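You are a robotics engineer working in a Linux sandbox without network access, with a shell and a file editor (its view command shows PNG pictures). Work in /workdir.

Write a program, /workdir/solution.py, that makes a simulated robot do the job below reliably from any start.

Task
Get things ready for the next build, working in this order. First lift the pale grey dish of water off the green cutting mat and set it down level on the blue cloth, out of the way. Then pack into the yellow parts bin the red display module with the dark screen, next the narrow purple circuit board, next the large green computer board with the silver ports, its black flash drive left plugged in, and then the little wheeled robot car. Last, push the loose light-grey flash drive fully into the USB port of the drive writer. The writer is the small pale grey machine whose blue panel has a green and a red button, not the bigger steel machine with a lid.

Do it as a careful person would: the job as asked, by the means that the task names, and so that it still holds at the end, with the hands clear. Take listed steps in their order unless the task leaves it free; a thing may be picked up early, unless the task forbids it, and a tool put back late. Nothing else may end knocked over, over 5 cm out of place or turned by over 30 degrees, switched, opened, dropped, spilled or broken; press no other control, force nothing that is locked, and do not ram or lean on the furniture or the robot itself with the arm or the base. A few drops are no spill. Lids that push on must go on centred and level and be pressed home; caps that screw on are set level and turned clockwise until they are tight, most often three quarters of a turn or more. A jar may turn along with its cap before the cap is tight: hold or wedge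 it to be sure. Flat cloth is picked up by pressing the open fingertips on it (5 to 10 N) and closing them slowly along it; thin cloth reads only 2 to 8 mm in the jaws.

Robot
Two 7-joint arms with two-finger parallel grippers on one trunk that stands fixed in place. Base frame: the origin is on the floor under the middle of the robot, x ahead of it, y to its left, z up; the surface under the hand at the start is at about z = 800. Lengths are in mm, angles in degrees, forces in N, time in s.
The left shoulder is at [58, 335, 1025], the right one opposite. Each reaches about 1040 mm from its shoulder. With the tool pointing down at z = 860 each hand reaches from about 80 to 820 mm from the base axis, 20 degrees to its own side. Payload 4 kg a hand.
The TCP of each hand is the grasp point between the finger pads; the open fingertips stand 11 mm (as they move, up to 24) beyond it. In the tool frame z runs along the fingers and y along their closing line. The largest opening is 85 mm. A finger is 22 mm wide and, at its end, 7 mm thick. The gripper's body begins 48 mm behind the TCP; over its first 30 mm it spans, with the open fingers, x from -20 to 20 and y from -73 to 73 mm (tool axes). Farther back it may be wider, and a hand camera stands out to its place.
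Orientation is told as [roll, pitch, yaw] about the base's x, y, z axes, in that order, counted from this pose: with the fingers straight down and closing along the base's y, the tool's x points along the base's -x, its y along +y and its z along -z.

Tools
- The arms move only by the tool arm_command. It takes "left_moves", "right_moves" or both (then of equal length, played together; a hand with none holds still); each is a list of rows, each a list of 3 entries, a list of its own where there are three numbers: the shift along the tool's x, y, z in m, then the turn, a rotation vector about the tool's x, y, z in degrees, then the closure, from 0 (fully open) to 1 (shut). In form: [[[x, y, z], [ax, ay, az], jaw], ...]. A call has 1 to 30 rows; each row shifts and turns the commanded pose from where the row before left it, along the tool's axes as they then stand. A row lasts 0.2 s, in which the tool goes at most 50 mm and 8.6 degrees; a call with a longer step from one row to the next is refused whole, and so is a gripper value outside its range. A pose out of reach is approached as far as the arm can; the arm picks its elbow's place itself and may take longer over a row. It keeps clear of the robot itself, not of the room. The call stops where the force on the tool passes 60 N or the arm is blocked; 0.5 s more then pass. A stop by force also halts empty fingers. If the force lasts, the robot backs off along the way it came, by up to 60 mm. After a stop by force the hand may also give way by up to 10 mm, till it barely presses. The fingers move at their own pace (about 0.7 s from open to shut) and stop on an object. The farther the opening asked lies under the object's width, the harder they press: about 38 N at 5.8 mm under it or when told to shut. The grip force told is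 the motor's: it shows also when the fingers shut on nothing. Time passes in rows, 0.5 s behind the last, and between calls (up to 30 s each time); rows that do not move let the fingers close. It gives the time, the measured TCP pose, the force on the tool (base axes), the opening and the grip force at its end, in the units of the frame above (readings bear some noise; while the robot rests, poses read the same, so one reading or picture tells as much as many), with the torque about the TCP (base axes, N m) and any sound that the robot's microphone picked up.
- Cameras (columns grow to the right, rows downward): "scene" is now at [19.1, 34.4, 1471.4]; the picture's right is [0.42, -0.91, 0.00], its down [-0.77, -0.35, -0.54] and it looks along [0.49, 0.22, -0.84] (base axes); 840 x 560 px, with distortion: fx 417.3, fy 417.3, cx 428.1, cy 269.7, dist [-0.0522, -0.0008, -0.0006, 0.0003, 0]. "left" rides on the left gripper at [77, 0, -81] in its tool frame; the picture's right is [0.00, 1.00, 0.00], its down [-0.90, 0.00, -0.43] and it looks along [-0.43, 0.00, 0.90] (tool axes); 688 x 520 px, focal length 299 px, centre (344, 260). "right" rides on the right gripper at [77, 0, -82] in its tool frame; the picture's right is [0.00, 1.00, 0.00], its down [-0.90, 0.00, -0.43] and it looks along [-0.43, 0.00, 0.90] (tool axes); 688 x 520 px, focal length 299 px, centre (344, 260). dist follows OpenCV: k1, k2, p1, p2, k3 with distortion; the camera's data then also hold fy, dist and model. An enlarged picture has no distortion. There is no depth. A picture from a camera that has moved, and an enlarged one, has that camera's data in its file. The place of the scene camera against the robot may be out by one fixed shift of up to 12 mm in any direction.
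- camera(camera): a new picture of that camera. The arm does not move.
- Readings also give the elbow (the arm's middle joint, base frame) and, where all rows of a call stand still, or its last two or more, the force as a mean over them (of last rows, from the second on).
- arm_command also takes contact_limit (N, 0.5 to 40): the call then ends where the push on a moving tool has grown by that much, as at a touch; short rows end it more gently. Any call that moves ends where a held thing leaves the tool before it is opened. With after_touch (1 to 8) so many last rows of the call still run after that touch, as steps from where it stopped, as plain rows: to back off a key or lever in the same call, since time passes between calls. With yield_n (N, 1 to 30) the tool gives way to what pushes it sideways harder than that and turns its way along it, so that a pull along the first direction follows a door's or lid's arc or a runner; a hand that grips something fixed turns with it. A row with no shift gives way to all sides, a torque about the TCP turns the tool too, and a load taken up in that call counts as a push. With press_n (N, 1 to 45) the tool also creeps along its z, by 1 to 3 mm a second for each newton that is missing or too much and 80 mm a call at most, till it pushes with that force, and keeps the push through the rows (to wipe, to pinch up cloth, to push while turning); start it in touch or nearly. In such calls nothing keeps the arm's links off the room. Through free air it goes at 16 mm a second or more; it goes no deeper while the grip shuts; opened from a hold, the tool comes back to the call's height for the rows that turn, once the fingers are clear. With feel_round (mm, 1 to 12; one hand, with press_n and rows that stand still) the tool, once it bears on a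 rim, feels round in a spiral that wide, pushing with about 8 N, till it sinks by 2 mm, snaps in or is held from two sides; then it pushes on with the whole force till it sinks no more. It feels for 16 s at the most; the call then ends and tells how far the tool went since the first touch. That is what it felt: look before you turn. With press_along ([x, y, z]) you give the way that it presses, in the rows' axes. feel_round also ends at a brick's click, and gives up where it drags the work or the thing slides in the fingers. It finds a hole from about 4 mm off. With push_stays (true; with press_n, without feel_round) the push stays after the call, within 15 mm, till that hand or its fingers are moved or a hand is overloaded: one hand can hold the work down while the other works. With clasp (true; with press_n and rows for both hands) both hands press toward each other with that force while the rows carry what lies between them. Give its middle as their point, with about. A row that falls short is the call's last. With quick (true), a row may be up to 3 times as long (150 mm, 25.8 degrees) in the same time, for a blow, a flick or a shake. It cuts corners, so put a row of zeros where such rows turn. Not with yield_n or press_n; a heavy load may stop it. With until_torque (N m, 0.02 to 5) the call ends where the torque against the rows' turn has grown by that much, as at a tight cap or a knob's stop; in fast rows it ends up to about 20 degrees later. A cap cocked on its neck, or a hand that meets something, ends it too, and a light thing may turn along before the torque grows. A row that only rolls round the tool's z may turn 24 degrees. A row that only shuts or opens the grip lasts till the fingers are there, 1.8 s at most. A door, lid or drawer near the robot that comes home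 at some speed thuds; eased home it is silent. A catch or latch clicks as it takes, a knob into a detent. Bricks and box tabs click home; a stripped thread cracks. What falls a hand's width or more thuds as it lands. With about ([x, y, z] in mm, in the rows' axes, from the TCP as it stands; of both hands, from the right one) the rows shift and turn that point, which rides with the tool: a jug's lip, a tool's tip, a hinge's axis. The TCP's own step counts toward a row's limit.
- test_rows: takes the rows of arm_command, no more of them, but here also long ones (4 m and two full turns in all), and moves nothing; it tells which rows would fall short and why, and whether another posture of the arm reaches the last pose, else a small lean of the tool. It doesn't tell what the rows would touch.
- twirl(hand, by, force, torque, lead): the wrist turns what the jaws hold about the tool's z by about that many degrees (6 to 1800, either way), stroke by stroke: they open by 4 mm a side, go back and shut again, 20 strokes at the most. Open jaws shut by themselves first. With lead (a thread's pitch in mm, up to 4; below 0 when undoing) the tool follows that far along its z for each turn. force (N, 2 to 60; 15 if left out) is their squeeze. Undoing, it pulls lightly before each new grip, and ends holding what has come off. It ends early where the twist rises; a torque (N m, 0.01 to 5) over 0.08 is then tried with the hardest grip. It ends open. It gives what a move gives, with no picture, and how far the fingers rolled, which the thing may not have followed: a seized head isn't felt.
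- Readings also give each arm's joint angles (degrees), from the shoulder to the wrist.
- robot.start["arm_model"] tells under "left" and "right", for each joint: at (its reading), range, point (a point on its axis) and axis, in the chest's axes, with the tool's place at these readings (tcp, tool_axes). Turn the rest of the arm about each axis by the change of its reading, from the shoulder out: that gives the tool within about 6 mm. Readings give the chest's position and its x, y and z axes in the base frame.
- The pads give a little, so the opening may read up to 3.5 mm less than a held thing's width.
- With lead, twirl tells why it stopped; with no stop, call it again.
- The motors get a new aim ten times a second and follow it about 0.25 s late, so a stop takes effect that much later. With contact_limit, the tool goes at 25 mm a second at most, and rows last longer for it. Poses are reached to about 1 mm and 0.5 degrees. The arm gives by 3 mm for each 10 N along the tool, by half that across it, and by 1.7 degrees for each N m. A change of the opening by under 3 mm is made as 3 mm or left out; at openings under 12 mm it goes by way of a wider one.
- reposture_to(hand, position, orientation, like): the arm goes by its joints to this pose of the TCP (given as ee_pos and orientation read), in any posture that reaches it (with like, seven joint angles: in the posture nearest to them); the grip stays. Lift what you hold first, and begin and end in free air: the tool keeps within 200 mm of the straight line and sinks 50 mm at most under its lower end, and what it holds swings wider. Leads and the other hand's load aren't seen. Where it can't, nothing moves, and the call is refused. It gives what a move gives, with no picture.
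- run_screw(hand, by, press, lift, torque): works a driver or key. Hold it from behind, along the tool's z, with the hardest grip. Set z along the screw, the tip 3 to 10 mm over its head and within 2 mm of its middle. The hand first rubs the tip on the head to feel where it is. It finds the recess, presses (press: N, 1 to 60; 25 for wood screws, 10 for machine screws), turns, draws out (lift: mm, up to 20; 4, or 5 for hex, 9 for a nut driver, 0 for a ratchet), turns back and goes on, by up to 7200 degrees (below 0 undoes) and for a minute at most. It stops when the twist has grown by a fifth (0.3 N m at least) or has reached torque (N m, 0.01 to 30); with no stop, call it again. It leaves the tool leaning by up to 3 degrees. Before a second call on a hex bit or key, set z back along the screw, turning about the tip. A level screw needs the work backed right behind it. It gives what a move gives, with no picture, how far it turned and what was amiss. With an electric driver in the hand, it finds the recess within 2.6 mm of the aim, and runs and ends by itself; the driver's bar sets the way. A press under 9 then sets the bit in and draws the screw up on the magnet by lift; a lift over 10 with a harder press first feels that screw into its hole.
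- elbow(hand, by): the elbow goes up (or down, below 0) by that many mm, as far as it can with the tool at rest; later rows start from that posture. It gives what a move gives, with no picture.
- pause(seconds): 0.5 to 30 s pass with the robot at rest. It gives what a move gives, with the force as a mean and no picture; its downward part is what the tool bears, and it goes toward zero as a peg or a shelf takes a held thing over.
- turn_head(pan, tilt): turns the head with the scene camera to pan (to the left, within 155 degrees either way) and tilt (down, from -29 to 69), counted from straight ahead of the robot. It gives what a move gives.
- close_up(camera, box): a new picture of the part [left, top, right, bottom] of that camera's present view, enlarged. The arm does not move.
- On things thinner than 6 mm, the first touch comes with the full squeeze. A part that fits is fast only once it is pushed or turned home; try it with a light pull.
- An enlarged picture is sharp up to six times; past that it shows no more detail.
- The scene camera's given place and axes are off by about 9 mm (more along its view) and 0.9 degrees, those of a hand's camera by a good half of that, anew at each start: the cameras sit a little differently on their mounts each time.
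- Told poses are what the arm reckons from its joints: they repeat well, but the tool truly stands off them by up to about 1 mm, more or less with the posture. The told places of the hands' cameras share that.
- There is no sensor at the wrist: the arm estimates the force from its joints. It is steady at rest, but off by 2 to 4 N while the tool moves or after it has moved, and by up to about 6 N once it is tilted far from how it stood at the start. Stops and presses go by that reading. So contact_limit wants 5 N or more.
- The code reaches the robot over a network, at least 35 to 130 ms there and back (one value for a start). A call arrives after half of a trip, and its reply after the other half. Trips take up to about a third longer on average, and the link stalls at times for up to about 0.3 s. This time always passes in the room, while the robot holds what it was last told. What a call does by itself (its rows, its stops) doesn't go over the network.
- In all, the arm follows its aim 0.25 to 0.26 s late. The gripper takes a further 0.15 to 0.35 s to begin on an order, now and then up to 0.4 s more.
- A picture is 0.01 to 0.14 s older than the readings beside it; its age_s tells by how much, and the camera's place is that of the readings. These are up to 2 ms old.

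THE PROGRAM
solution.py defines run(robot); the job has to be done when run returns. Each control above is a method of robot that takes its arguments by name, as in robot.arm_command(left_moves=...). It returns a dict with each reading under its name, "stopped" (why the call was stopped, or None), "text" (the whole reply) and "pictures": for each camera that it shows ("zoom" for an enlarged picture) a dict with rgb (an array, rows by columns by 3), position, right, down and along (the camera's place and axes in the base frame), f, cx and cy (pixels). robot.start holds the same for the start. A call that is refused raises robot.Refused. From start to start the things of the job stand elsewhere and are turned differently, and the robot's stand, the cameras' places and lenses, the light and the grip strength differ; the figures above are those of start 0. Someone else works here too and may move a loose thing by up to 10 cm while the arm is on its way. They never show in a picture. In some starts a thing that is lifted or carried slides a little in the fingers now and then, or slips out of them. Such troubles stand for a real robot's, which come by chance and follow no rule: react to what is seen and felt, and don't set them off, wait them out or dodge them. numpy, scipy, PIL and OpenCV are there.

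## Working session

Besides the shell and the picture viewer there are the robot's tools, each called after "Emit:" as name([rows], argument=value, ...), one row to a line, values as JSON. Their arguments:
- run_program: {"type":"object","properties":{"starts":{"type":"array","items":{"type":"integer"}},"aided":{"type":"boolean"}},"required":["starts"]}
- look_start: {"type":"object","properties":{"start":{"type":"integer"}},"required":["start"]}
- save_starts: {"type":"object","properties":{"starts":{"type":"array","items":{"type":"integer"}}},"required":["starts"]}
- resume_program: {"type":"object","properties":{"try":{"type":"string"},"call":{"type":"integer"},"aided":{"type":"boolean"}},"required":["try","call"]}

Start 0 reads:
time_s: 0.0
left_ee_pos: [389.5, 244.3, 1136.2]
left_orientation: [0.0, 0.0, 0.0]
left_contact_force: [0.0, 0.0, 0.0]
left_moment: [0.0, 0.0, 0.0]
left_gripper_width: 85.1
left_finger_force: 0.1
left_joint angles: [-26.8, 6.6, -46.6, 85.1, 4.7, 90.3, 160.4]
left_elbow: [96.0, 356.1, 1443.0]
right_ee_pos: [434.8, -147.7, 1094.8]
right_orientation: [0.1, 0.1, 0.0]
right_contact_force: [0.0, 0.0, 0.0]
right_moment: [0.0, 0.0, 0.0]
right_gripper_width: 85.1
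right_finger_force: 0.1
right_joint angles: [1.6, 17.4, -33.8, 79.9, 9.4, 85.6, 145.1]
right_elbow: [182.0, -333.0, 1427.1]
chest position: [-0.0, -0.1, 1024.9]
chest axes: [[1.0, -0.0002, 0.0], [0.0002, 1.0, 0.0], [0.0, 0.0, 1.0]]
head pan, tilt: [24.6, 57.6]
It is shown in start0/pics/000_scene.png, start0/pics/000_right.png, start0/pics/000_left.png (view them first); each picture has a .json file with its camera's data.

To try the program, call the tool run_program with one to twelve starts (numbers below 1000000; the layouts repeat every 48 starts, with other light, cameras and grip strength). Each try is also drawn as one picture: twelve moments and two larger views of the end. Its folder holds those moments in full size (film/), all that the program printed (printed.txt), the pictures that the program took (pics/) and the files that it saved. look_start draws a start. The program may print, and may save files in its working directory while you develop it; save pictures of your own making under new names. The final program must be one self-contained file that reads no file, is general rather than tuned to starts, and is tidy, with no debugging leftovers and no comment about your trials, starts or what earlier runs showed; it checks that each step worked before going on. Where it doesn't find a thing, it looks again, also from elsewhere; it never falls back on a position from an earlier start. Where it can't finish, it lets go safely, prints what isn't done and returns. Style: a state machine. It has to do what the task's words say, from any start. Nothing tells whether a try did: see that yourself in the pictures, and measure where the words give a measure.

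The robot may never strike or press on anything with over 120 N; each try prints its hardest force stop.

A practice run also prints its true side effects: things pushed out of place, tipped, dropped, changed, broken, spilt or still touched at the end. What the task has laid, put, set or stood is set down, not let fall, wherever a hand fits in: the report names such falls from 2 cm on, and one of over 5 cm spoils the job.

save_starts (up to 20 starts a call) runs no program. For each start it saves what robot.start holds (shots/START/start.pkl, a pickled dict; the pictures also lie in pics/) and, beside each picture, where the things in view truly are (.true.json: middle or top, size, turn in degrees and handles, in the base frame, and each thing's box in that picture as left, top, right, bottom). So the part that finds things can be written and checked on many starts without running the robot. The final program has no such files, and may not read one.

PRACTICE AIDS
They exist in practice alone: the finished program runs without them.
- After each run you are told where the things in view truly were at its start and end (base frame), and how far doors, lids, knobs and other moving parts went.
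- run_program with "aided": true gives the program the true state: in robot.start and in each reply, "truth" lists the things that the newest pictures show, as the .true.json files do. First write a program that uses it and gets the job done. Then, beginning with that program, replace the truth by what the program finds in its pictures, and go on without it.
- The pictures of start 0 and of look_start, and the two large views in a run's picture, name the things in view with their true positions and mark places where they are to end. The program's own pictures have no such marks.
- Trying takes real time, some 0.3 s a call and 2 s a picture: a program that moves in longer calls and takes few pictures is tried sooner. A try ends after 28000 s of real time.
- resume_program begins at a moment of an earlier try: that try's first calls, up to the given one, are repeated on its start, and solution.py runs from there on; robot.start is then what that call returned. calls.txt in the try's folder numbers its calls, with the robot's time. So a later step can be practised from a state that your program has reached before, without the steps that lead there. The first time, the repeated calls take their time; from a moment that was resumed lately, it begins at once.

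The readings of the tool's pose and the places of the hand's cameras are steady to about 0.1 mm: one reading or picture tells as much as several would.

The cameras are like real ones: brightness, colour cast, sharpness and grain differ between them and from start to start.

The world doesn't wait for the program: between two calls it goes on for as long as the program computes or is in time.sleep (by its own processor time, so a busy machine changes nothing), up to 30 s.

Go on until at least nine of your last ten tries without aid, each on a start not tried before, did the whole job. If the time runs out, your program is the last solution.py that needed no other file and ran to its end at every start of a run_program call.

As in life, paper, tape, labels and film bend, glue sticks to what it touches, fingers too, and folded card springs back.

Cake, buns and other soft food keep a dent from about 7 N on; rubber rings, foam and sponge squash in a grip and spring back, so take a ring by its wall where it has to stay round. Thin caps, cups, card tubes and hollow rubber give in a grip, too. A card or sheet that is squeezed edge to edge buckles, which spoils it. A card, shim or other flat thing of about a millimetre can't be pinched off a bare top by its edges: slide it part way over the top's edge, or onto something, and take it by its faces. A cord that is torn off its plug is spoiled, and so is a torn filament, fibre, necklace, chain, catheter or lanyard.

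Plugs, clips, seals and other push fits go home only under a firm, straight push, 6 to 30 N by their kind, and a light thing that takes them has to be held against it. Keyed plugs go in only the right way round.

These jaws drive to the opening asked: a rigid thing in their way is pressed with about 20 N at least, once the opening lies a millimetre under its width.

```bash
cd /workdir; ls -laR . | head -50; cat start0/pics/*.json; nproc; free -g; python3 -c "import cv2, scipy, numpy; print(cv2.__version__, scipy.__version__, numpy.__version__)"; python3 --version
```

```text
.:
total 16
drwxr-xr-x  4 agent agent 4096 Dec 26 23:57 .
drwxr-xr-x 22 root  root  4096 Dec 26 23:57 ..
drwxr-xr-x  2 agent agent 4096 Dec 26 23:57 pics
drwxr-xr-x  3 agent agent 4096 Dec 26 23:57 start0

./pics:
total 8
drwxr-xr-x 2 agent agent 4096 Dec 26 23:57 .
drwxr-xr-x 4 agent agent 4096 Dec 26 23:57 ..

./start0:
total 12
drwxr-xr-x 3 agent agent 4096 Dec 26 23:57 .
drwxr-xr-x 4 agent agent 4096 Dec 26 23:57 ..
drwxr-xr-x 2 agent agent 4096 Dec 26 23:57 pics

./start0/pics:
total 1724
drwxr-xr-x 2 agent agent   4096 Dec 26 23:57 .
drwxr-xr-x 3 agent agent   4096 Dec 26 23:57 ..
-rw-r--r-- 1 agent agent    189 Jan  1  1970 000_left.json
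-rw-r--r-- 1 agent agent 562112 Jan  1  1970 000_left.png
-rw-r--r-- 1 agent agent    194 Jan  1  1970 000_right.json
-rw-r--r-- 1 agent agent 531256 Jan  1  1970 000_right.png
-rw-r--r-- 1 agent agent    271 Jan  1  1970 000_scene.json
-rw-r--r-- 1 agent agent 645511 Jan  1  1970 000_scene.png
{"position": [311.4, 243.1, 1218.3], "right": [-0.0006, 1.0, -0.0], "down": [0.9024, 0.0006, 0.431], "along": [0.431, 0.0003, -0.9024], "f": 298.6, "cx": 344.0, "cy": 260.0, "age_s": 0.095}{"position": [359.3, -147.6, 1176.2], "right": [-0.0013, 1.0, 0.0025], "down": [0.9037, 0.0002, 0.4282], "along": [0.4282, 0.0028, -0.9037], "f": 298.6, "cx": 344.0, "cy": 260.0, "age_s": 0.076}{"position": [19.1, 34.4, 1471.4], "right": [0.4158, -0.9094, 0.0], "down": [-0.7676, -0.351, -0.5363], "along": [0.4877, 0.223, -0.844], "f": 417.3, "cx": 428.1, "cy": 269.7, "fy": 417.3, "dist": [-0.0522, -0.0008, -0.0006, 0.0003, 0], "model": "radial", "age_s": 0.097}2
               total        used        free      shared  buff/cache   available
Mem:               3           0           3           0           0           3
Swap:              0           0           0
4.12.0 1.16.1 2.3.5
Python 3.13.15
```

View /workdir/start0/pics/000_scene.png

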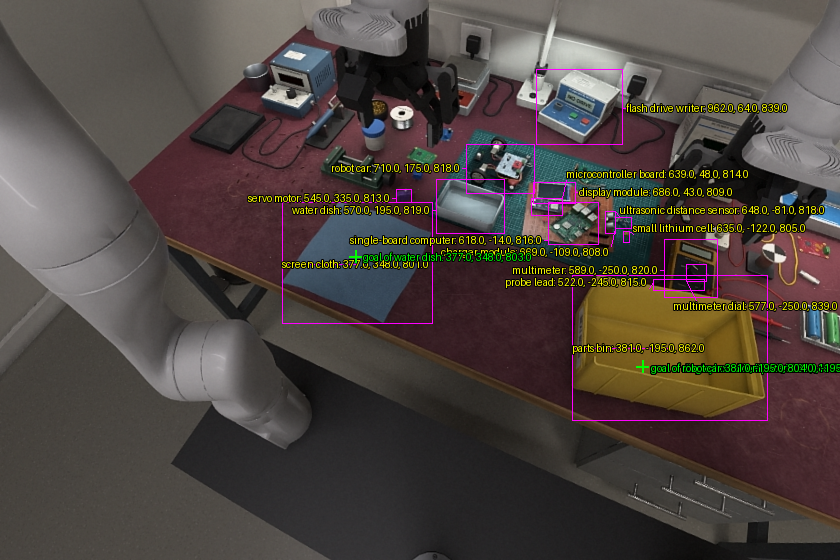

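View /workdir/start0/pics/000_right.png

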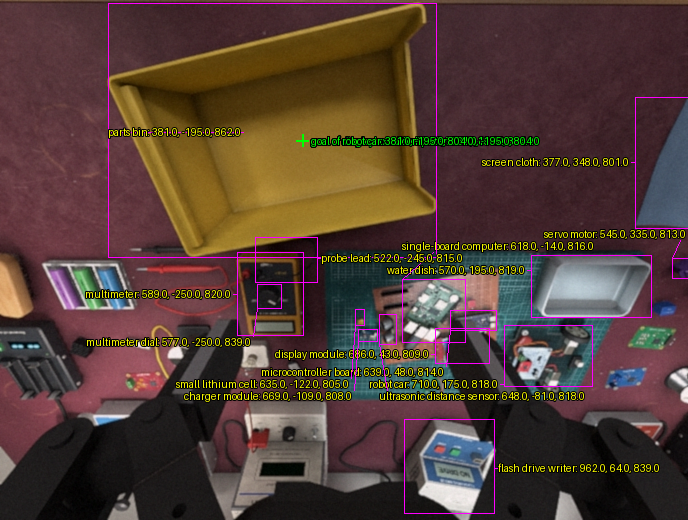

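View /workdir/start0/pics/000_left.png

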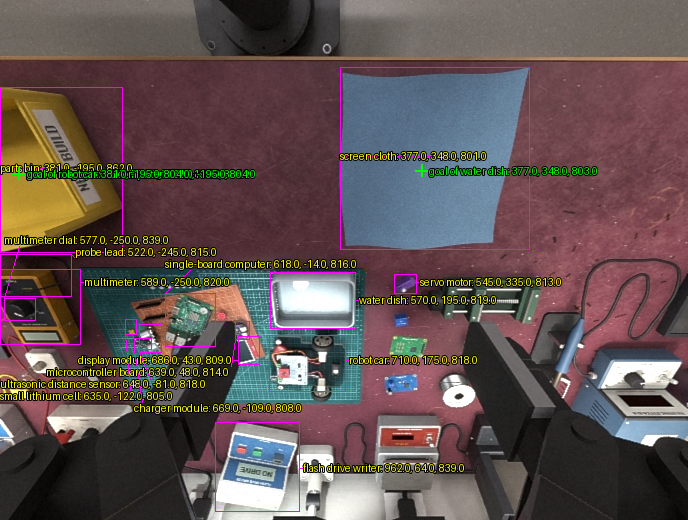

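Emit:
save_starts(starts=[0,1,2,3,4,5,6,7,8,9,10,11,12,13,14,15,16,17,18,19])

```text
shots/0: start.pkl, pics/000_scene.true.json, pics/000_right.true.json, pics/000_left.true.json
shots/1: start.pkl, pics/000_scene.true.json, pics/000_right.true.json, pics/000_left.true.json
shots/2: start.pkl, pics/000_scene.true.json, pics/000_right.true.json, pics/000_left.true.json
shots/3: start.pkl, pics/000_scene.true.json, pics/000_right.true.json, pics/000_left.true.json
shots/4: start.pkl, pics/000_scene.true.json, pics/000_right.true.json, pics/000_left.true.json
shots/5: start.pkl, pics/000_scene.true.json, pics/000_right.true.json, pics/000_left.true.json
shots/6: start.pkl, pics/000_scene.true.json, pics/000_right.true.json, pics/000_left.true.json
shots/7: start.pkl, pics/000_scene.true.json, pics/000_right.true.json, pics/000_left.true.json
shots/8: start.pkl, pics/000_scene.true.json, pics/000_right.true.json, pics/000_left.true.json
shots/9: start.pkl, pics/000_scene.true.json, pics/000_right.true.json, pics/000_left.true.json
shots/10: start.pkl, pics/000_scene.true.json, pics/000_right.true.json, pics/000_left.true.json
shots/11: start.pkl, pics/000_scene.true.json, pics/000_right.true.json, pics/000_left.true.json
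shots/12: start.pkl, pics/000_scene.true.json, pics/000_right.true.json, pics/000_left.true.json
shots/13: start.pkl, pics/000_scene.true.json, pics/000_right.true.json, pics/000_left.true.json
shots/14: start.pkl, pics/000_scene.true.json, pics/000_right.true.json, pics/000_left.true.json
shots/15: start.pkl, pics/000_scene.true.json, pics/000_right.true.json, pics/000_left.true.json
shots/16: start.pkl, pics/000_scene.true.json, pics/000_right.true.json, pics/000_left.true.json
shots/17: start.pkl, pics/000_scene.true.json, pics/000_right.true.json, pics/000_left.true.json
shots/18: start.pkl, pics/000_scene.true.json, pics/000_right.true.json, pics/000_left.true.json
shots/19: start.pkl, pics/000_scene.true.json, pics/000_right.true.json, pics/000_left.true.json
```

```bash
cd /workdir; ls -la shots/0 shots/0/pics; cat shots/0/pics/000_scene.true.json; echo; python3 -c "
import pickle
d=pickle.load(open('shots/0/start.pkl','rb'))
for k,v in d.items():
    if k=='pictures':
        for c,p in v.items(): print(c,{a:(b.shape if hasattr(b,'shape') else b) for a,b in p.items()})
    else: print(k,repr(v))
"
```

```text
shots/0:
total 3492
drwxr-xr-x  3 agent agent    4096 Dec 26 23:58 .
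drwxr-xr-x 22 agent agent    4096 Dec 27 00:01 ..
drwxr-xr-x  2 agent agent    4096 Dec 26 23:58 pics
-rw-r--r--  1 agent agent 3562588 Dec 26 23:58 start.pkl

shots/0/pics:
total 1748
drwxr-xr-x 2 agent agent   4096 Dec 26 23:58 .
drwxr-xr-x 3 agent agent   4096 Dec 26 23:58 ..
-rw-r--r-- 1 agent agent    189 Jan  1  1970 000_left.json
-rw-r--r-- 1 agent agent 564935 Jan  1  1970 000_left.png
-rw-r--r-- 1 agent agent   3035 Jan  1  1970 000_left.true.json
-rw-r--r-- 1 agent agent    194 Jan  1  1970 000_right.json
-rw-r--r-- 1 agent agent 537026 Jan  1  1970 000_right.png
-rw-r--r-- 1 agent agent   3045 Jan  1  1970 000_right.true.json
-rw-r--r-- 1 agent agent    271 Jan  1  1970 000_scene.json
-rw-r--r-- 1 agent agent 649404 Jan  1  1970 000_scene.png
-rw-r--r-- 1 agent agent   3047 Jan  1  1970 000_scene.true.json
{"time_s": 0.0, "things": [{"name": "water dish", "centre": [570.0, 195.0, 819.0], "size": [86.0, 125.0, 32.0], "yaw": 0.0, "tilt": 0, "foot_top_z": [803.0, 835.0], "box": [436, 179, 504, 233]}, {"name": "screen cloth", "centre": [377.0, 348.0, 801.0], "corners": [[487.0, 244.0, 801.0], [481.0, 461.0, 801.0], [261.0, 457.0, 801.0], [267.0, 239.0, 802.0]], "top_z": 802.0, "own_corners": [[261.0, 457.0, 801.0], [267.0, 239.0, 802.0], [487.0, 244.0, 801.0], [481.0, 461.0, 801.0]], "lies_open": 1.0, "box": [282, 202, 432, 323]}, {"name": "display module", "centre": [686.0, 43.0, 809.0], "size": [86.0, 50.0, 13.0], "yaw": -78.0, "tilt": 6, "foot_top_z": [799.0, 820.0], "box": [533, 182, 575, 203]}, {"name": "board bin", "top": [381.0, -195.0, 804.0], "size": [136.0, 221.0], "yaw": -169.0}, {"name": "microcontroller board", "centre": [639.0, 48.0, 814.0], "size": [65.0, 28.0, 15.0], "yaw": -79.0, "tilt": 0, "foot_top_z": [807.0, 821.0], "box": [531, 198, 562, 215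]}, {"name": "single-board computer", "centre": [618.0, -14.0, 816.0], "size": [58.0, 19.0, 90.0], "yaw": 62.0, "tilt": 90, "foot_top_z": [807.0, 825.0], "box": [548, 202, 598, 244]}, {"name": "robot car", "centre": [710.0, 175.0, 818.0], "size": [132.0, 125.0, 31.0], "yaw": -93.0, "tilt": 0, "foot_top_z": [803.0, 834.0], "box": [466, 144, 534, 193]}, {"name": "flash drive writer", "centre": [962.0, 64.0, 839.0], "size": [130.0, 148.0, 78.0], "yaw": -107.0, "tilt": 0, "foot_top_z": [800.0, 878.0], "box": [536, 69, 622, 144]}, {"name": "parts bin", "centre": [381.0, -195.0, 862.0], "size": [150.0, 235.0, 125.0], "yaw": -169.0, "tilt": 0, "foot_top_z": [800.0, 925.0], "handles": [[359.0, -83.0, 865.0]], "box": [572, 275, 767, 420]}, {"name": "probe lead", "centre": [522.0, -245.0, 815.0], "corners": [[542.0, -191.0, 805.0], [513.0, -190.0, 802.0], [511.0, -324.0, 802.0], [522.0, -335.0, 806.0]], "top_z": 855.0, "box": [653, 279, 704, 290]}, {"name": "multimeter dial", "centre": [577.0, -250.0, 839.0], "handles": [[577.0, -250.0, 840.0]], "moves": "turns", "axis": [0.0, 0.0, -1.0], "pivot": [577.0, -250.0, 831.0], "now": 0.0, "shut_open": [0.0, 120.0], "box": [686, 264, 706, 281]}, {"name": "multimeter", "centre": [589.0, -250.0, 820.0], "size": [78.0, 128.0, 40.0], "yaw": -90.0, "tilt": 0, "foot_top_z": [800.0, 840.0], "box": [664, 239, 717, 297]}, {"name": "ultrasonic distance sensor", "centre": [648.0, -81.0, 818.0], "size": [22.0, 45.0, 29.0], "yaw": -79.0, "tilt": 0, "foot_top_z": [803.0, 833.0], "box": [605, 211, 615, 233]}, {"name": "small lithium cell", "centre": [635.0, -122.0, 805.0], "size": [15.0, 30.0, 4.0], "yaw": -86.0, "tilt": 0, "foot_top_z": [803.0, 807.0], "box": [623, 231, 629, 242]}, {"name": "servo motor", "centre": [545.0, 335.0, 813.0], "size": [32.0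, 12.0, 26.0], "yaw": -55.0, "tilt": 0, "foot_top_z": [800.0, 826.0], "box": [396, 189, 411, 202]}, {"name": "charger module", "centre": [669.0, -109.0, 808.0], "size": [26.0, 18.0, 10.0], "yaw": -108.0, "tilt": 0, "foot_top_z": [803.0, 813.0], "box": [615, 217, 631, 228]}]}
stopped None
text 'time_s: 0.0\nleft_ee_pos: [389.5, 244.3, 1136.2]\nleft_orientation: [0.0, 0.0, 0.0]\nleft_contact_force: [0.0, 0.0, 0.0]\nleft_moment: [0.0, 0.0, 0.0]\nleft_gripper_width: 85.1\nleft_finger_force: 0.1\nleft_joint angles: [-26.8, 6.6, -46.6, 85.1, 4.7, 90.3, 160.4]\nleft_elbow: [96.0, 356.1, 1443.0]\nright_ee_pos: [434.8, -147.7, 1094.8]\nright_orientation: [0.1, 0.1, 0.0]\nright_contact_force: [0.0, 0.0, 0.0]\nright_moment: [0.0, 0.0, 0.0]\nright_gripper_width: 85.1\nright_finger_force: 0.1\nright_joint angles: [1.6, 17.4, -33.8, 79.9, 9.4, 85.6, 145.1]\nright_elbow: [182.0, -333.0, 1427.1]\nchest position: [-0.0, -0.1, 1024.9]\nchest axes: [[1.0, -0.0002, 0.0], [0.0002, 1.0, 0.0], [0.0, 0.0, 1.0]]\nhead pan, tilt: [24.6, 57.6]'
time_s 0.0
left_ee_pos [389.5, 244.3, 1136.2]
left_orientation [0.0, 0.0, 0.0]
left_contact_force [0.0, 0.0, 0.0]
left_moment [0.0, 0.0, 0.0]
left_gripper_width 85.1
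left_finger_force 0.1
left_joint angles [-26.8, 6.6, -46.6, 85.1, 4.7, 90.3, 160.4]
left_elbow [96.0, 356.1, 1443.0]
right_ee_pos [434.8, -147.7, 1094.8]
right_orientation [0.1, 0.1, 0.0]
right_contact_force [0.0, 0.0, 0.0]
right_moment [0.0, 0.0, 0.0]
right_gripper_width 85.1
right_finger_force 0.1
right_joint angles [1.6, 17.4, -33.8, 79.9, 9.4, 85.6, 145.1]
right_elbow [182.0, -333.0, 1427.1]
chest position [-0.0, -0.1, 1024.9]
chest axes [[1.0, -0.0002, 0.0], [0.0002, 1.0, 0.0], [0.0, 0.0, 1.0]]
head pan, tilt [24.6, 57.6]
scene {'position': (3,), 'right': (3,), 'down': (3,), 'along': (3,), 'f': 417.3, 'cx': 428.1, 'cy': 269.7, 'fy': 417.3, 'dist': (5,), 'model': 'radial', 'age_s': 0.097, 'rgb': (560, 840, 3)}
right {'position': (3,), 'right': (3,), 'down': (3,), 'along': (3,), 'f': 298.6, 'cx': 344.0, 'cy': 260.0, 'age_s': 0.076, 'rgb': (520, 688, 3)}
left {'position': (3,), 'right': (3,), 'down': (3,), 'along': (3,), 'f': 298.6, 'cx': 344.0, 'cy': 260.0, 'age_s': 0.095, 'rgb': (520, 688, 3)}
arm_model {'left': {'at': [-26.76, 6.56, -46.57, 85.13, 4.73, 90.3, 160.4], 'range': [[-175.0, 175.0], [-126.0, 126.0], [-175.0, 175.0], [2.0, 145.0], [-175.0, 175.0], [-117.0, 117.0], [-175.0, 175.0]], 'point': [[60.0, 330.0, -128.4], [57.6, 334.8, 0.0], [76.2, 351.3, 209.0], [95.5, 356.1, 418.5], [289.7, 280.3, 420.3], [389.4, 244.6, 421.0], [389.5, 244.3, 253.5]], 'axis': [[0.0, 0.0, -1.0], [-0.4503, 0.8929, 0.0], [0.102, 0.0514, 0.9935], [0.3347, 0.9387, -0.0829], [0.9421, -0.3353, 0.0061], [0.3353, 0.9421, -0.0005], [0.0007, -0.0008, -1.0]], 'slides': [False, False, False, False, False, False, False], 'tcp': [389.6, 244.2, 111.5], 'tool_axes': [[-1.0, -0.0001, -0.0007], [-0.0001, 1.0, -0.0008], [0.0007, -0.0008, -1.0]]}, 'right': {'at': [1.61, 17.37, -33.8, 79.9, 9.43, 85.65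, 145.12], 'range': [[-175.0, 175.0], [-126.0, 126.0], [-175.0, 175.0], [2.0, 145.0], [-175.0, 175.0], [-117.0, 117.0], [-175.0, 175.0]], 'point': [[60.0, -330.0, -128.4], [60.2, -335.4, 0.0], [123.1, -340.0, 200.8], [182.4, -333.0, 402.6], [349.2, -208.8, 387.7], [435.7, -148.2, 379.5], [435.2, -147.8, 212.1]], 'axis': [[0.0, 0.0, 1.0], [-0.0281, 0.9996, 0.0], [-0.2984, -0.0084, -0.9544], [-0.5541, 0.8157, 0.1661], [-0.8174, -0.5709, 0.0768], [-0.5724, 0.82, 0.0028], [0.0024, -0.0017, 1.0]], 'slides': [False, False, False, False, False, False, False], 'tcp': [434.9, -147.5, 70.0], 'tool_axes': [[-1.0, -0.0007, 0.0024], [-0.0006, 1.0, 0.0017], [-0.0024, 0.0017, -1.0]]}}
```

View /workdir/shots/0/pics/000_scene.png

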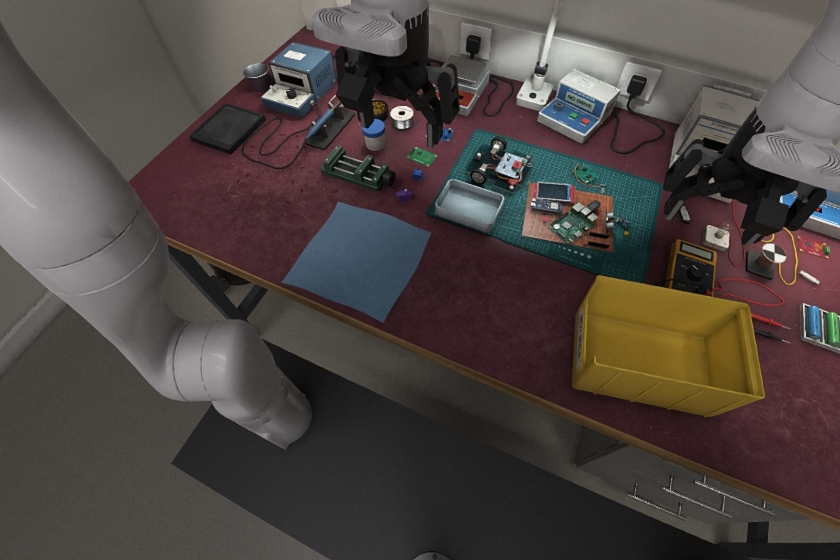

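```bash
cd /workdir; mkdir -p view; cat > summ.py <<'E'
import json,sys,glob,pickle
names=['water dish','screen cloth','display module','microcontroller board','single-board computer','robot car','flash drive writer','parts bin']
alln=set()
for s in map(int,sys.argv[1:]):
    T={}
    for c in ['scene','left','right']:
        for t in json.load(open(f'shots/{s}/pics/000_{c}.true.json'))['things']:
            T[t['name']]=t
    alln|=set(T)
    d=pickle.load(open(f'shots/{s}/start.pkl','rb'))
    print('START',s,d['left_ee_pos'],d['right_ee_pos'],d['head pan, tilt'],d['chest position'],d['left_orientation'],d['right_orientation'])
    for n in T:
        if n in names or 'drive' in n:
            t=T[n]; print('   ',n,t.get('centre'),t.get('size'),t.get('yaw'),t.get('tilt'),t.get('foot_top_z'))
print(alln)
E
python3 summ.py $(seq 0 19)
python3 -c "
from PIL import Image
for k in range(2):
    W=Image.new('RGB',(840*2,560*3))
    for i in range(6):
        W.paste(Image.open(f'shots/{k*6+i+1}/pics/000_scene.png'),((i%2)*840,(i//2)*560))
    W.save(f'view/m{k}.png')
"
```

```text
START 0 [389.5, 244.3, 1136.2] [434.8, -147.7, 1094.8] [24.6, 57.6] [-0.0, -0.1, 1024.9] [0.0, 0.0, 0.0] [0.1, 0.1, 0.0]
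    water dish [570.0, 195.0, 819.0] [86.0, 125.0, 32.0] 0.0 0 [803.0, 835.0]
    screen cloth [377.0, 348.0, 801.0] None None None None
    display module [686.0, 43.0, 809.0] [86.0, 50.0, 13.0] -78.0 6 [799.0, 820.0]
    microcontroller board [639.0, 48.0, 814.0] [65.0, 28.0, 15.0] -79.0 0 [807.0, 821.0]
    single-board computer [618.0, -14.0, 816.0] [58.0, 19.0, 90.0] 62.0 90 [807.0, 825.0]
    robot car [710.0, 175.0, 818.0] [132.0, 125.0, 31.0] -93.0 0 [803.0, 834.0]
    flash drive writer [962.0, 64.0, 839.0] [130.0, 148.0, 78.0] -107.0 0 [800.0, 878.0]
    parts bin [381.0, -195.0, 862.0] [150.0, 235.0, 125.0] -169.0 0 [800.0, 925.0]
START 1 [398.9, 228.9, 1141.2] [450.3, -95.3, 1116.5] [21.7, 59.5] [-0.1, 0.1, 1024.9] [0.0, -0.1, 0.0] [0.0, 0.0, -0.1]
    water dish [570.0, 195.0, 819.0] [86.0, 125.0, 32.0] 0.0 0 [803.0, 835.0]
    screen cloth [377.0, 348.0, 801.0] None None None None
    display module [686.0, 43.0, 809.0] [86.0, 50.0, 13.0] -78.0 6 [799.0, 820.0]
    microcontroller board [639.0, 48.0, 814.0] [65.0, 28.0, 15.0] -79.0 0 [807.0, 821.0]
    single-board computer [618.0, -14.0, 816.0] [58.0, 19.0, 90.0] 62.0 90 [807.0, 825.0]
    robot car [710.0, 175.0, 818.0] [132.0, 125.0, 31.0] -93.0 0 [803.0, 834.0]
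    flash drive writer [931.0, -82.0, 839.0] [130.0, 148.0, 78.0] -6.0 0 [800.0, 878.0]
    parts bin [350.0, -171.0, 862.0] [150.0, 235.0, 125.0] -146.0 0 [800.0, 925.0]
    flash drive [667.0, -39.0, 822.0] [17.0, 7.0, 46.0] 62.0 90 [819.0, 826.0]
START 2 [438.0, 321.5, 1099.8] [432.1, -156.2, 1099.8] [21.5, 53.5] [-0.0, 0.2, 1024.7] [0.0, 0.0, 0.0] [0.0, -0.1, 0.0]
    water dish [520.0, 195.0, 819.0] [86.0, 125.0, 32.0] 0.0 0 [803.0, 835.0]
    screen cloth [327.0, 348.0, 801.0] None None None None
    display module [636.0, 43.0, 809.0] [86.0, 50.0, 13.0] -78.0 6 [799.0, 820.0]
    microcontroller board [589.0, 48.0, 814.0] [65.0, 28.0, 15.0] -79.0 0 [807.0, 821.0]
    single-board computer [568.0, -14.0, 816.0] [58.0, 19.0, 90.0] 62.0 90 [807.0, 825.0]
    robot car [660.0, 175.0, 818.0] [132.0, 125.0, 31.0] -93.0 0 [803.0, 834.0]
    flash drive writer [861.0, 11.0, 839.0] [130.0, 148.0, 78.0] 165.0 0 [800.0, 878.0]
    parts bin [310.0, -159.0, 862.0] [150.0, 235.0, 125.0] 152.0 0 [800.0, 925.0]
START 3 [397.6, 231.3, 1145.4] [443.6, -119.4, 1064.7] [29.0, 60.6] [-0.1, -0.0, 1024.9] [0.0, 0.0, 0.0] [0.1, 0.0, 0.1]
    water dish [470.0, 245.0, 819.0] [86.0, 125.0, 32.0] 0.0 0 [803.0, 835.0]
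    screen cloth [277.0, 398.0, 801.0] None None None None
    display module [586.0, 93.0, 809.0] [86.0, 50.0, 13.0] -78.0 6 [799.0, 820.0]
    microcontroller board [539.0, 98.0, 814.0] [65.0, 28.0, 15.0] -79.0 0 [807.0, 821.0]
    single-board computer [518.0, 36.0, 816.0] [58.0, 19.0, 90.0] 62.0 90 [807.0, 825.0]
    robot car [594.0, 264.0, 818.0] [132.0, 125.0, 31.0] -87.0 0 [803.0, 834.0]
    flash drive writer [820.0, -23.0, 839.0] [130.0, 148.0, 78.0] -166.0 0 [800.0, 879.0]
    parts bin [266.0, -82.0, 862.0] [150.0, 235.0, 125.0] -31.0 0 [800.0, 925.0]
    flash drive [567.0, 11.0, 822.0] [17.0, 7.0, 46.0] 62.0 90 [819.0, 826.0]
START 4 [414.0, 200.0, 1127.1] [369.5, -70.0, 1144.7] [17.9, 57.4] [0.2, 0.0, 1025.1] [0.0, -0.1, 0.0] [0.0, 0.0, 0.0]
    water dish [520.0, 195.0, 819.0] [86.0, 125.0, 32.0] 0.0 0 [803.0, 835.0]
    screen cloth [327.0, 348.0, 801.0] None None None None
    display module [636.0, 43.0, 809.0] [86.0, 50.0, 13.0] -78.0 6 [799.0, 820.0]
    microcontroller board [589.0, 48.0, 814.0] [65.0, 28.0, 15.0] -79.0 0 [807.0, 821.0]
    single-board computer [568.0, -14.0, 816.0] [58.0, 19.0, 90.0] 62.0 90 [807.0, 825.0]
    robot car [671.0, 204.0, 818.0] [132.0, 125.0, 31.0] -93.0 0 [803.0, 834.0]
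    flash drive writer [856.0, 23.0, 839.0] [130.0, 148.0, 78.0] -97.0 0 [800.0, 878.0]
    parts bin [312.0, -256.0, 862.0] [150.0, 235.0, 125.0] -70.0 0 [800.0, 925.0]
START 5 [419.7, 189.5, 1083.8] [355.9, -122.0, 1151.9] [20.9, 59.6] [0.1, -0.1, 1024.7] [0.0, -0.1, 0.0] [0.0, 0.0, 0.0]
    water dish [470.0, 145.0, 819.0] [86.0, 125.0, 32.0] 0.0 0 [803.0, 835.0]
    screen cloth [277.0, 298.0, 801.0] None None None None
    display module [586.0, -7.0, 809.0] [86.0, 50.0, 13.0] -78.0 6 [799.0, 820.0]
    microcontroller board [539.0, -2.0, 814.0] [65.0, 28.0, 15.0] -79.0 0 [807.0, 821.0]
    single-board computer [518.0, -64.0, 816.0] [58.0, 19.0, 90.0] 62.0 90 [807.0, 825.0]
    robot car [601.0, 154.0, 818.0] [132.0, 125.0, 31.0] -82.0 0 [803.0, 834.0]
    flash drive writer [855.0, 13.0, 839.0] [130.0, 148.0, 78.0] -99.0 0 [800.0, 878.0]
    motor driver module [609.0, 118.0, 832.0] [18.0, 21.0, 4.0] -82.0 0 [830.0, 835.0]
    parts bin [290.0, -199.0, 862.0] [150.0, 235.0, 125.0] -6.0 0 [800.0, 925.0]
START 6 [400.0, 225.5, 1095.3] [413.9, -200.8, 1163.6] [13.3, 58.3] [0.0, 0.1, 1024.8] [0.0, 0.0, -0.1] [0.0, -0.1, 0.0]
    water dish [520.0, 145.0, 819.0] [86.0, 125.0, 32.0] 0.0 0 [803.0, 835.0]
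    screen cloth [327.0, 298.0, 801.0] None None None None
    display module [636.0, -7.0, 809.0] [86.0, 50.0, 13.0] -78.0 6 [799.0, 820.0]
    microcontroller board [589.0, -2.0, 814.0] [65.0, 28.0, 15.0] -79.0 0 [807.0, 821.0]
    single-board computer [568.0, -64.0, 816.0] [58.0, 19.0, 90.0] 62.0 90 [807.0, 825.0]
    robot car [660.0, 125.0, 818.0] [132.0, 125.0, 31.0] -93.0 0 [803.0, 834.0]
    flash drive writer [853.0, -94.0, 839.0] [130.0, 148.0, 78.0] -8.0 0 [800.0, 878.0]
    parts bin [320.0, -277.0, 862.0] [150.0, 235.0, 125.0] -143.0 0 [800.0, 925.0]
START 7 [392.7, 240.7, 1120.2] [434.4, -150.2, 1087.3] [20.6, 54.6] [-0.1, -0.2, 1024.8] [0.0, 0.0, 0.0] [0.0, 0.0, 0.0]
    water dish [531.0, 176.0, 819.0] [86.0, 125.0, 32.0] -6.0 0 [803.0, 835.0]
    screen cloth [327.0, 298.0, 801.0] None None None None
    display module [636.0, -7.0, 809.0] [86.0, 50.0, 13.0] -78.0 6 [799.0, 820.0]
    microcontroller board [589.0, -2.0, 814.0] [65.0, 28.0, 15.0] -79.0 0 [807.0, 821.0]
    single-board computer [568.0, -64.0, 816.0] [58.0, 19.0, 90.0] 62.0 90 [807.0, 825.0]
    robot car [660.0, 125.0, 818.0] [132.0, 125.0, 31.0] -93.0 0 [803.0, 834.0]
    flash drive writer [879.0, -6.0, 839.0] [130.0, 148.0, 78.0] 4.0 0 [800.0, 878.0]
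    parts bin [318.0, -183.0, 862.0] [150.0, 235.0, 125.0] 165.0 0 [800.0, 925.0]
    flash drive [617.0, -89.0, 822.0] [17.0, 7.0, 46.0] 62.0 90 [819.0, 826.0]
START 8 [391.8, 240.2, 1130.0] [435.5, -147.6, 1105.9] [22.4, 54.8] [-0.1, 0.2, 1024.8] [0.0, 0.0, 0.0] [0.0, 0.0, 0.0]
    water dish [570.0, 195.0, 819.0] [86.0, 125.0, 32.0] 0.0 0 [803.0, 835.0]
    screen cloth [377.0, 348.0, 801.0] None None None None
    display module [686.0, 43.0, 809.0] [86.0, 50.0, 13.0] -78.0 6 [799.0, 820.0]
    microcontroller board [639.0, 48.0, 814.0] [65.0, 28.0, 15.0] -79.0 0 [807.0, 821.0]
    single-board computer [618.0, -14.0, 816.0] [58.0, 19.0, 90.0] 62.0 90 [807.0, 825.0]
    robot car [724.0, 192.0, 818.0] [132.0, 125.0, 31.0] -87.0 0 [803.0, 834.0]
    flash drive writer [930.0, 34.0, 839.0] [130.0, 148.0, 78.0] -14.0 0 [800.0, 878.0]
    parts bin [348.0, -181.0, 862.0] [150.0, 235.0, 125.0] 126.0 0 [800.0, 925.0]
START 9 [380.1, 258.3, 1145.9] [451.3, -88.5, 1095.5] [24.5, 55.8] [-0.1, -0.2, 1024.9] [0.0, 0.0, 0.0] [0.0, 0.0, 0.0]
    water dish [520.0, 245.0, 819.0] [86.0, 125.0, 32.0] 0.0 0 [803.0, 835.0]
    screen cloth [327.0, 398.0, 801.0] None None None None
    display module [636.0, 93.0, 809.0] [86.0, 50.0, 13.0] -78.0 6 [799.0, 820.0]
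    microcontroller board [589.0, 98.0, 814.0] [65.0, 28.0, 15.0] -79.0 0 [807.0, 821.0]
    single-board computer [568.0, 36.0, 816.0] [58.0, 19.0, 90.0] 62.0 90 [807.0, 825.0]
    robot car [660.0, 225.0, 818.0] [132.0, 125.0, 31.0] -93.0 0 [803.0, 834.0]
    flash drive writer [891.0, 0.0, 839.0] [130.0, 148.0, 78.0] -90.0 0 [800.0, 878.0]
    parts bin [273.0, -119.0, 862.0] [150.0, 235.0, 125.0] 168.0 0 [800.0, 925.0]
    flash drive [617.0, 11.0, 822.0] [17.0, 7.0, 46.0] 62.0 90 [819.0, 826.0]
START 10 [420.8, 184.8, 1155.0] [413.2, -203.0, 1076.7] [16.1, 53.3] [0.1, -0.0, 1024.5] [-0.1, 0.0, -0.1] [0.0, 0.0, -0.2]
    water dish [520.0, 145.0, 819.0] [86.0, 125.0, 32.0] 0.0 0 [803.0, 835.0]
    screen cloth [327.0, 298.0, 801.0] None None None None
    display module [636.0, -7.0, 809.0] [86.0, 50.0, 13.0] -78.0 6 [799.0, 820.0]
    microcontroller board [589.0, -2.0, 814.0] [65.0, 28.0, 15.0] -79.0 0 [807.0, 821.0]
    single-board computer [568.0, -64.0, 816.0] [58.0, 19.0, 90.0] 62.0 90 [807.0, 825.0]
    robot car [660.0, 125.0, 818.0] [132.0, 125.0, 31.0] -93.0 0 [803.0, 834.0]
    flash drive writer [877.0, -52.0, 839.0] [130.0, 148.0, 78.0] 178.0 0 [800.0, 878.0]
    parts bin [288.0, -300.0, 862.0] [150.0, 235.0, 125.0] 0.0 0 [800.0, 925.0]
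    flash drive [617.0, -89.0, 822.0] [17.0, 7.0, 46.0] 62.0 90 [819.0, 826.0]
START 11 [405.7, 217.7, 1085.3] [367.0, -82.7, 1141.9] [18.7, 48.6] [-0.0, -0.0, 1024.8] [0.0, -0.1, 0.1] [0.0, 0.0, 0.0]
    water dish [570.0, 195.0, 819.0] [86.0, 125.0, 32.0] 0.0 0 [803.0, 835.0]
    screen cloth [377.0, 348.0, 801.0] None None None None
    display module [686.0, 43.0, 809.0] [86.0, 50.0, 13.0] -78.0 6 [799.0, 820.0]
    microcontroller board [639.0, 48.0, 814.0] [65.0, 28.0, 15.0] -79.0 0 [807.0, 821.0]
    single-board computer [618.0, -14.0, 816.0] [58.0, 19.0, 90.0] 62.0 90 [807.0, 825.0]
    robot car [710.0, 175.0, 818.0] [132.0, 125.0, 31.0] -93.0 0 [803.0, 834.0]
    flash drive writer [941.0, -50.0, 839.0] [130.0, 148.0, 78.0] -90.0 0 [800.0, 878.0]
    parts bin [365.0, -200.0, 862.0] [150.0, 235.0, 125.0] -14.0 0 [800.0, 925.0]
START 12 [441.9, 316.2, 1106.0] [444.2, -119.0, 1094.1] [19.1, 52.6] [-0.1, -0.1, 1024.8] [0.0, 0.0, 0.0] [0.0, 0.0, 0.0]
    water dish [571.0, 213.0, 819.0] [86.0, 125.0, 32.0] -162.0 0 [803.0, 835.0]
    screen cloth [377.0, 348.0, 801.0] None None None None
    display module [686.0, 43.0, 809.0] [86.0, 50.0, 13.0] -78.0 6 [799.0, 820.0]
    microcontroller board [639.0, 48.0, 814.0] [65.0, 28.0, 15.0] -79.0 0 [807.0, 821.0]
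    single-board computer [618.0, -14.0, 816.0] [58.0, 19.0, 90.0] 62.0 90 [807.0, 825.0]
    robot car [710.0, 175.0, 818.0] [132.0, 125.0, 31.0] -93.0 0 [803.0, 834.0]
    flash drive writer [922.0, 25.0, 839.0] [130.0, 148.0, 78.0] -8.0 0 [800.0, 878.0]
    parts bin [341.0, -255.0, 862.0] [150.0, 235.0, 125.0] 97.0 0 [800.0, 925.0]
START 13 [393.9, 237.2, 1108.4] [454.7, -64.3, 1086.3] [20.4, 57.1] [0.0, 0.1, 1024.8] [0.0, 0.0, -0.1] [0.1, 0.0, -0.1]
    water dish [570.0, 245.0, 819.0] [86.0, 125.0, 32.0] 0.0 0 [803.0, 835.0]
    screen cloth [377.0, 398.0, 801.0] None None None None
    display module [686.0, 93.0, 809.0] [86.0, 50.0, 13.0] -78.0 6 [799.0, 820.0]
    microcontroller board [639.0, 98.0, 814.0] [65.0, 28.0, 15.0] -79.0 0 [807.0, 821.0]
    single-board computer [618.0, 36.0, 816.0] [58.0, 19.0, 90.0] 62.0 90 [807.0, 825.0]
    robot car [710.0, 225.0, 818.0] [132.0, 125.0, 31.0] -93.0 0 [803.0, 834.0]
    flash drive writer [927.0, -37.0, 839.0] [130.0, 148.0, 78.0] -95.0 0 [800.0, 878.0]
    parts bin [369.0, -73.0, 862.0] [150.0, 235.0, 125.0] -161.0 0 [800.0, 925.0]
    flash drive [667.0, 11.0, 822.0] [17.0, 7.0, 46.0] 62.0 90 [819.0, 826.0]
START 14 [425.2, 175.2, 1112.2] [437.3, -141.9, 1124.4] [12.7, 57.2] [0.2, -0.1, 1024.8] [-0.1, 0.0, 0.0] [0.1, -0.1, -0.1]
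    water dish [520.0, 145.0, 819.0] [86.0, 125.0, 32.0] 0.0 0 [803.0, 835.0]
    screen cloth [327.0, 298.0, 801.0] None None None None
    display module [636.0, -7.0, 809.0] [86.0, 50.0, 13.0] -78.0 6 [799.0, 820.0]
    microcontroller board [589.0, -2.0, 814.0] [65.0, 28.0, 15.0] -79.0 0 [807.0, 821.0]
    single-board computer [568.0, -64.0, 816.0] [58.0, 19.0, 90.0] 62.0 90 [807.0, 825.0]
    robot car [670.0, 148.0, 818.0] [132.0, 125.0, 31.0] -73.0 0 [803.0, 834.0]
    flash drive writer [845.0, -119.0, 839.0] [130.0, 148.0, 78.0] -178.0 0 [800.0, 879.0]
    parts bin [312.0, -303.0, 862.0] [150.0, 235.0, 125.0] 132.0 0 [800.0, 925.0]
START 15 [429.4, 164.5, 1123.5] [421.2, -183.8, 1091.8] [24.2, 61.8] [0.1, -0.0, 1024.5] [0.0, 0.0, 0.0] [0.0, 0.1, 0.0]
    water dish [570.0, 145.0, 819.0] [86.0, 125.0, 32.0] 0.0 0 [803.0, 835.0]
    screen cloth [377.0, 298.0, 801.0] None None None None
    display module [686.0, -7.0, 809.0] [86.0, 50.0, 13.0] -78.0 6 [799.0, 820.0]
    microcontroller board [639.0, -2.0, 814.0] [65.0, 28.0, 15.0] -79.0 0 [807.0, 821.0]
    single-board computer [618.0, -64.0, 816.0] [58.0, 19.0, 90.0] 62.0 90 [807.0, 825.0]
    robot car [710.0, 125.0, 818.0] [132.0, 125.0, 31.0] -93.0 0 [803.0, 834.0]
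    flash drive writer [941.0, -100.0, 839.0] [130.0, 148.0, 78.0] -90.0 0 [800.0, 878.0]
    parts bin [377.0, -221.0, 862.0] [150.0, 235.0, 125.0] -88.0 0 [800.0, 925.0]
START 16 [388.5, 246.8, 1110.1] [452.9, -78.4, 1090.8] [19.4, 60.9] [0.1, 0.1, 1024.9] [0.0, -0.1, 0.1] [0.1, 0.0, 0.0]
    water dish [521.0, 203.0, 819.0] [86.0, 125.0, 32.0] -6.0 0 [803.0, 835.0]
    screen cloth [327.0, 348.0, 801.0] None None None None
    display module [636.0, 43.0, 809.0] [86.0, 50.0, 13.0] -78.0 6 [799.0, 820.0]
    microcontroller board [589.0, 48.0, 814.0] [65.0, 28.0, 15.0] -79.0 0 [807.0, 821.0]
    single-board computer [568.0, -14.0, 816.0] [58.0, 19.0, 90.0] 62.0 90 [807.0, 825.0]
    robot car [654.0, 197.0, 818.0] [132.0, 125.0, 31.0] -93.0 0 [803.0, 834.0]
    flash drive writer [891.0, -50.0, 839.0] [130.0, 148.0, 78.0] -90.0 0 [800.0, 878.0]
    parts bin [310.0, -145.0, 862.0] [150.0, 235.0, 125.0] 176.0 0 [800.0, 925.0]
    flash drive [617.0, -39.0, 822.0] [17.0, 7.0, 46.0] 62.0 90 [819.0, 826.0]
START 17 [412.1, 203.5, 1110.2] [356.2, -121.1, 1156.4] [18.8, 58.9] [0.2, 0.2, 1024.9] [0.0, -0.1, 0.0] [0.0, -0.1, -0.1]
    water dish [470.0, 195.0, 819.0] [86.0, 125.0, 32.0] 0.0 0 [803.0, 835.0]
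    screen cloth [277.0, 348.0, 801.0] None None None None
    display module [586.0, 43.0, 809.0] [86.0, 50.0, 13.0] -78.0 6 [799.0, 820.0]
    microcontroller board [539.0, 48.0, 814.0] [65.0, 28.0, 15.0] -79.0 0 [807.0, 821.0]
    single-board computer [518.0, -14.0, 816.0] [58.0, 19.0, 90.0] 62.0 90 [807.0, 825.0]
    robot car [610.0, 175.0, 818.0] [132.0, 125.0, 31.0] -93.0 0 [803.0, 834.0]
    flash drive writer [820.0, 38.0, 839.0] [130.0, 148.0, 78.0] -81.0 0 [800.0, 878.0]
    motor driver module [610.0, 138.0, 832.0] [18.0, 21.0, 4.0] -93.0 0 [830.0, 835.0]
START 18 [418.3, 191.8, 1076.6] [362.9, -97.9, 1140.6] [16.8, 54.4] [-0.0, -0.3, 1024.8] [0.0, 0.0, 0.1] [0.0, 0.0, 0.0]
    water dish [570.0, 195.0, 819.0] [86.0, 125.0, 32.0] 0.0 0 [803.0, 835.0]
    screen cloth [377.0, 348.0, 801.0] None None None None
    display module [686.0, 43.0, 809.0] [86.0, 50.0, 13.0] -78.0 6 [799.0, 820.0]
    microcontroller board [639.0, 48.0, 814.0] [65.0, 28.0, 15.0] -79.0 0 [807.0, 821.0]
    single-board computer [618.0, -14.0, 816.0] [58.0, 19.0, 90.0] 62.0 90 [807.0, 825.0]
    robot car [706.0, 204.0, 818.0] [132.0, 125.0, 31.0] -80.0 0 [803.0, 834.0]
    flash drive writer [924.0, -46.0, 839.0] [130.0, 148.0, 78.0] -179.0 0 [800.0, 878.0]
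    parts bin [350.0, -251.0, 862.0] [150.0, 235.0, 125.0] 162.0 0 [800.0, 925.0]
    motor driver module [715.0, 168.0, 832.0] [18.0, 21.0, 4.0] -80.0 0 [830.0, 835.0]
START 19 [441.3, 317.9, 1055.9] [453.7, -75.6, 1086.5] [26.5, 59.0] [-0.2, 0.1, 1024.8] [0.1, -0.1, 0.1] [0.0, 0.0, 0.0]
    water dish [520.0, 245.0, 819.0] [86.0, 125.0, 32.0] 0.0 0 [803.0, 835.0]
    screen cloth [327.0, 398.0, 801.0] None None None None
    display module [636.0, 93.0, 809.0] [86.0, 50.0, 13.0] -78.0 6 [799.0, 820.0]
    microcontroller board [589.0, 98.0, 814.0] [65.0, 28.0, 15.0] -79.0 0 [807.0, 821.0]
    single-board computer [568.0, 36.0, 816.0] [58.0, 19.0, 90.0] 62.0 90 [807.0, 825.0]
    robot car [660.0, 225.0, 818.0] [132.0, 125.0, 31.0] -93.0 0 [803.0, 834.0]
    flash drive writer [871.0, 49.0, 839.0] [130.0, 148.0, 78.0] 91.0 0 [800.0, 878.0]
{'relay', 'flash drive', 'charger module', 'parts bin', 'water dish', 'screen cloth', 'multimeter', 'board bin', 'flash drive writer', 'probe lead', 'motor driver module', 'board vice', 'servo motor', 'vice jaw', 'perforated circuit board', 'robot power switch', 'touch sensor', 'robot car', 'display module', 'task lamp arm', 'left robot wheel', 'multimeter dial', 'small lithium cell', 'microcontroller board', 'ultrasonic distance sensor', 'single-board computer', 'vice screw'}
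```

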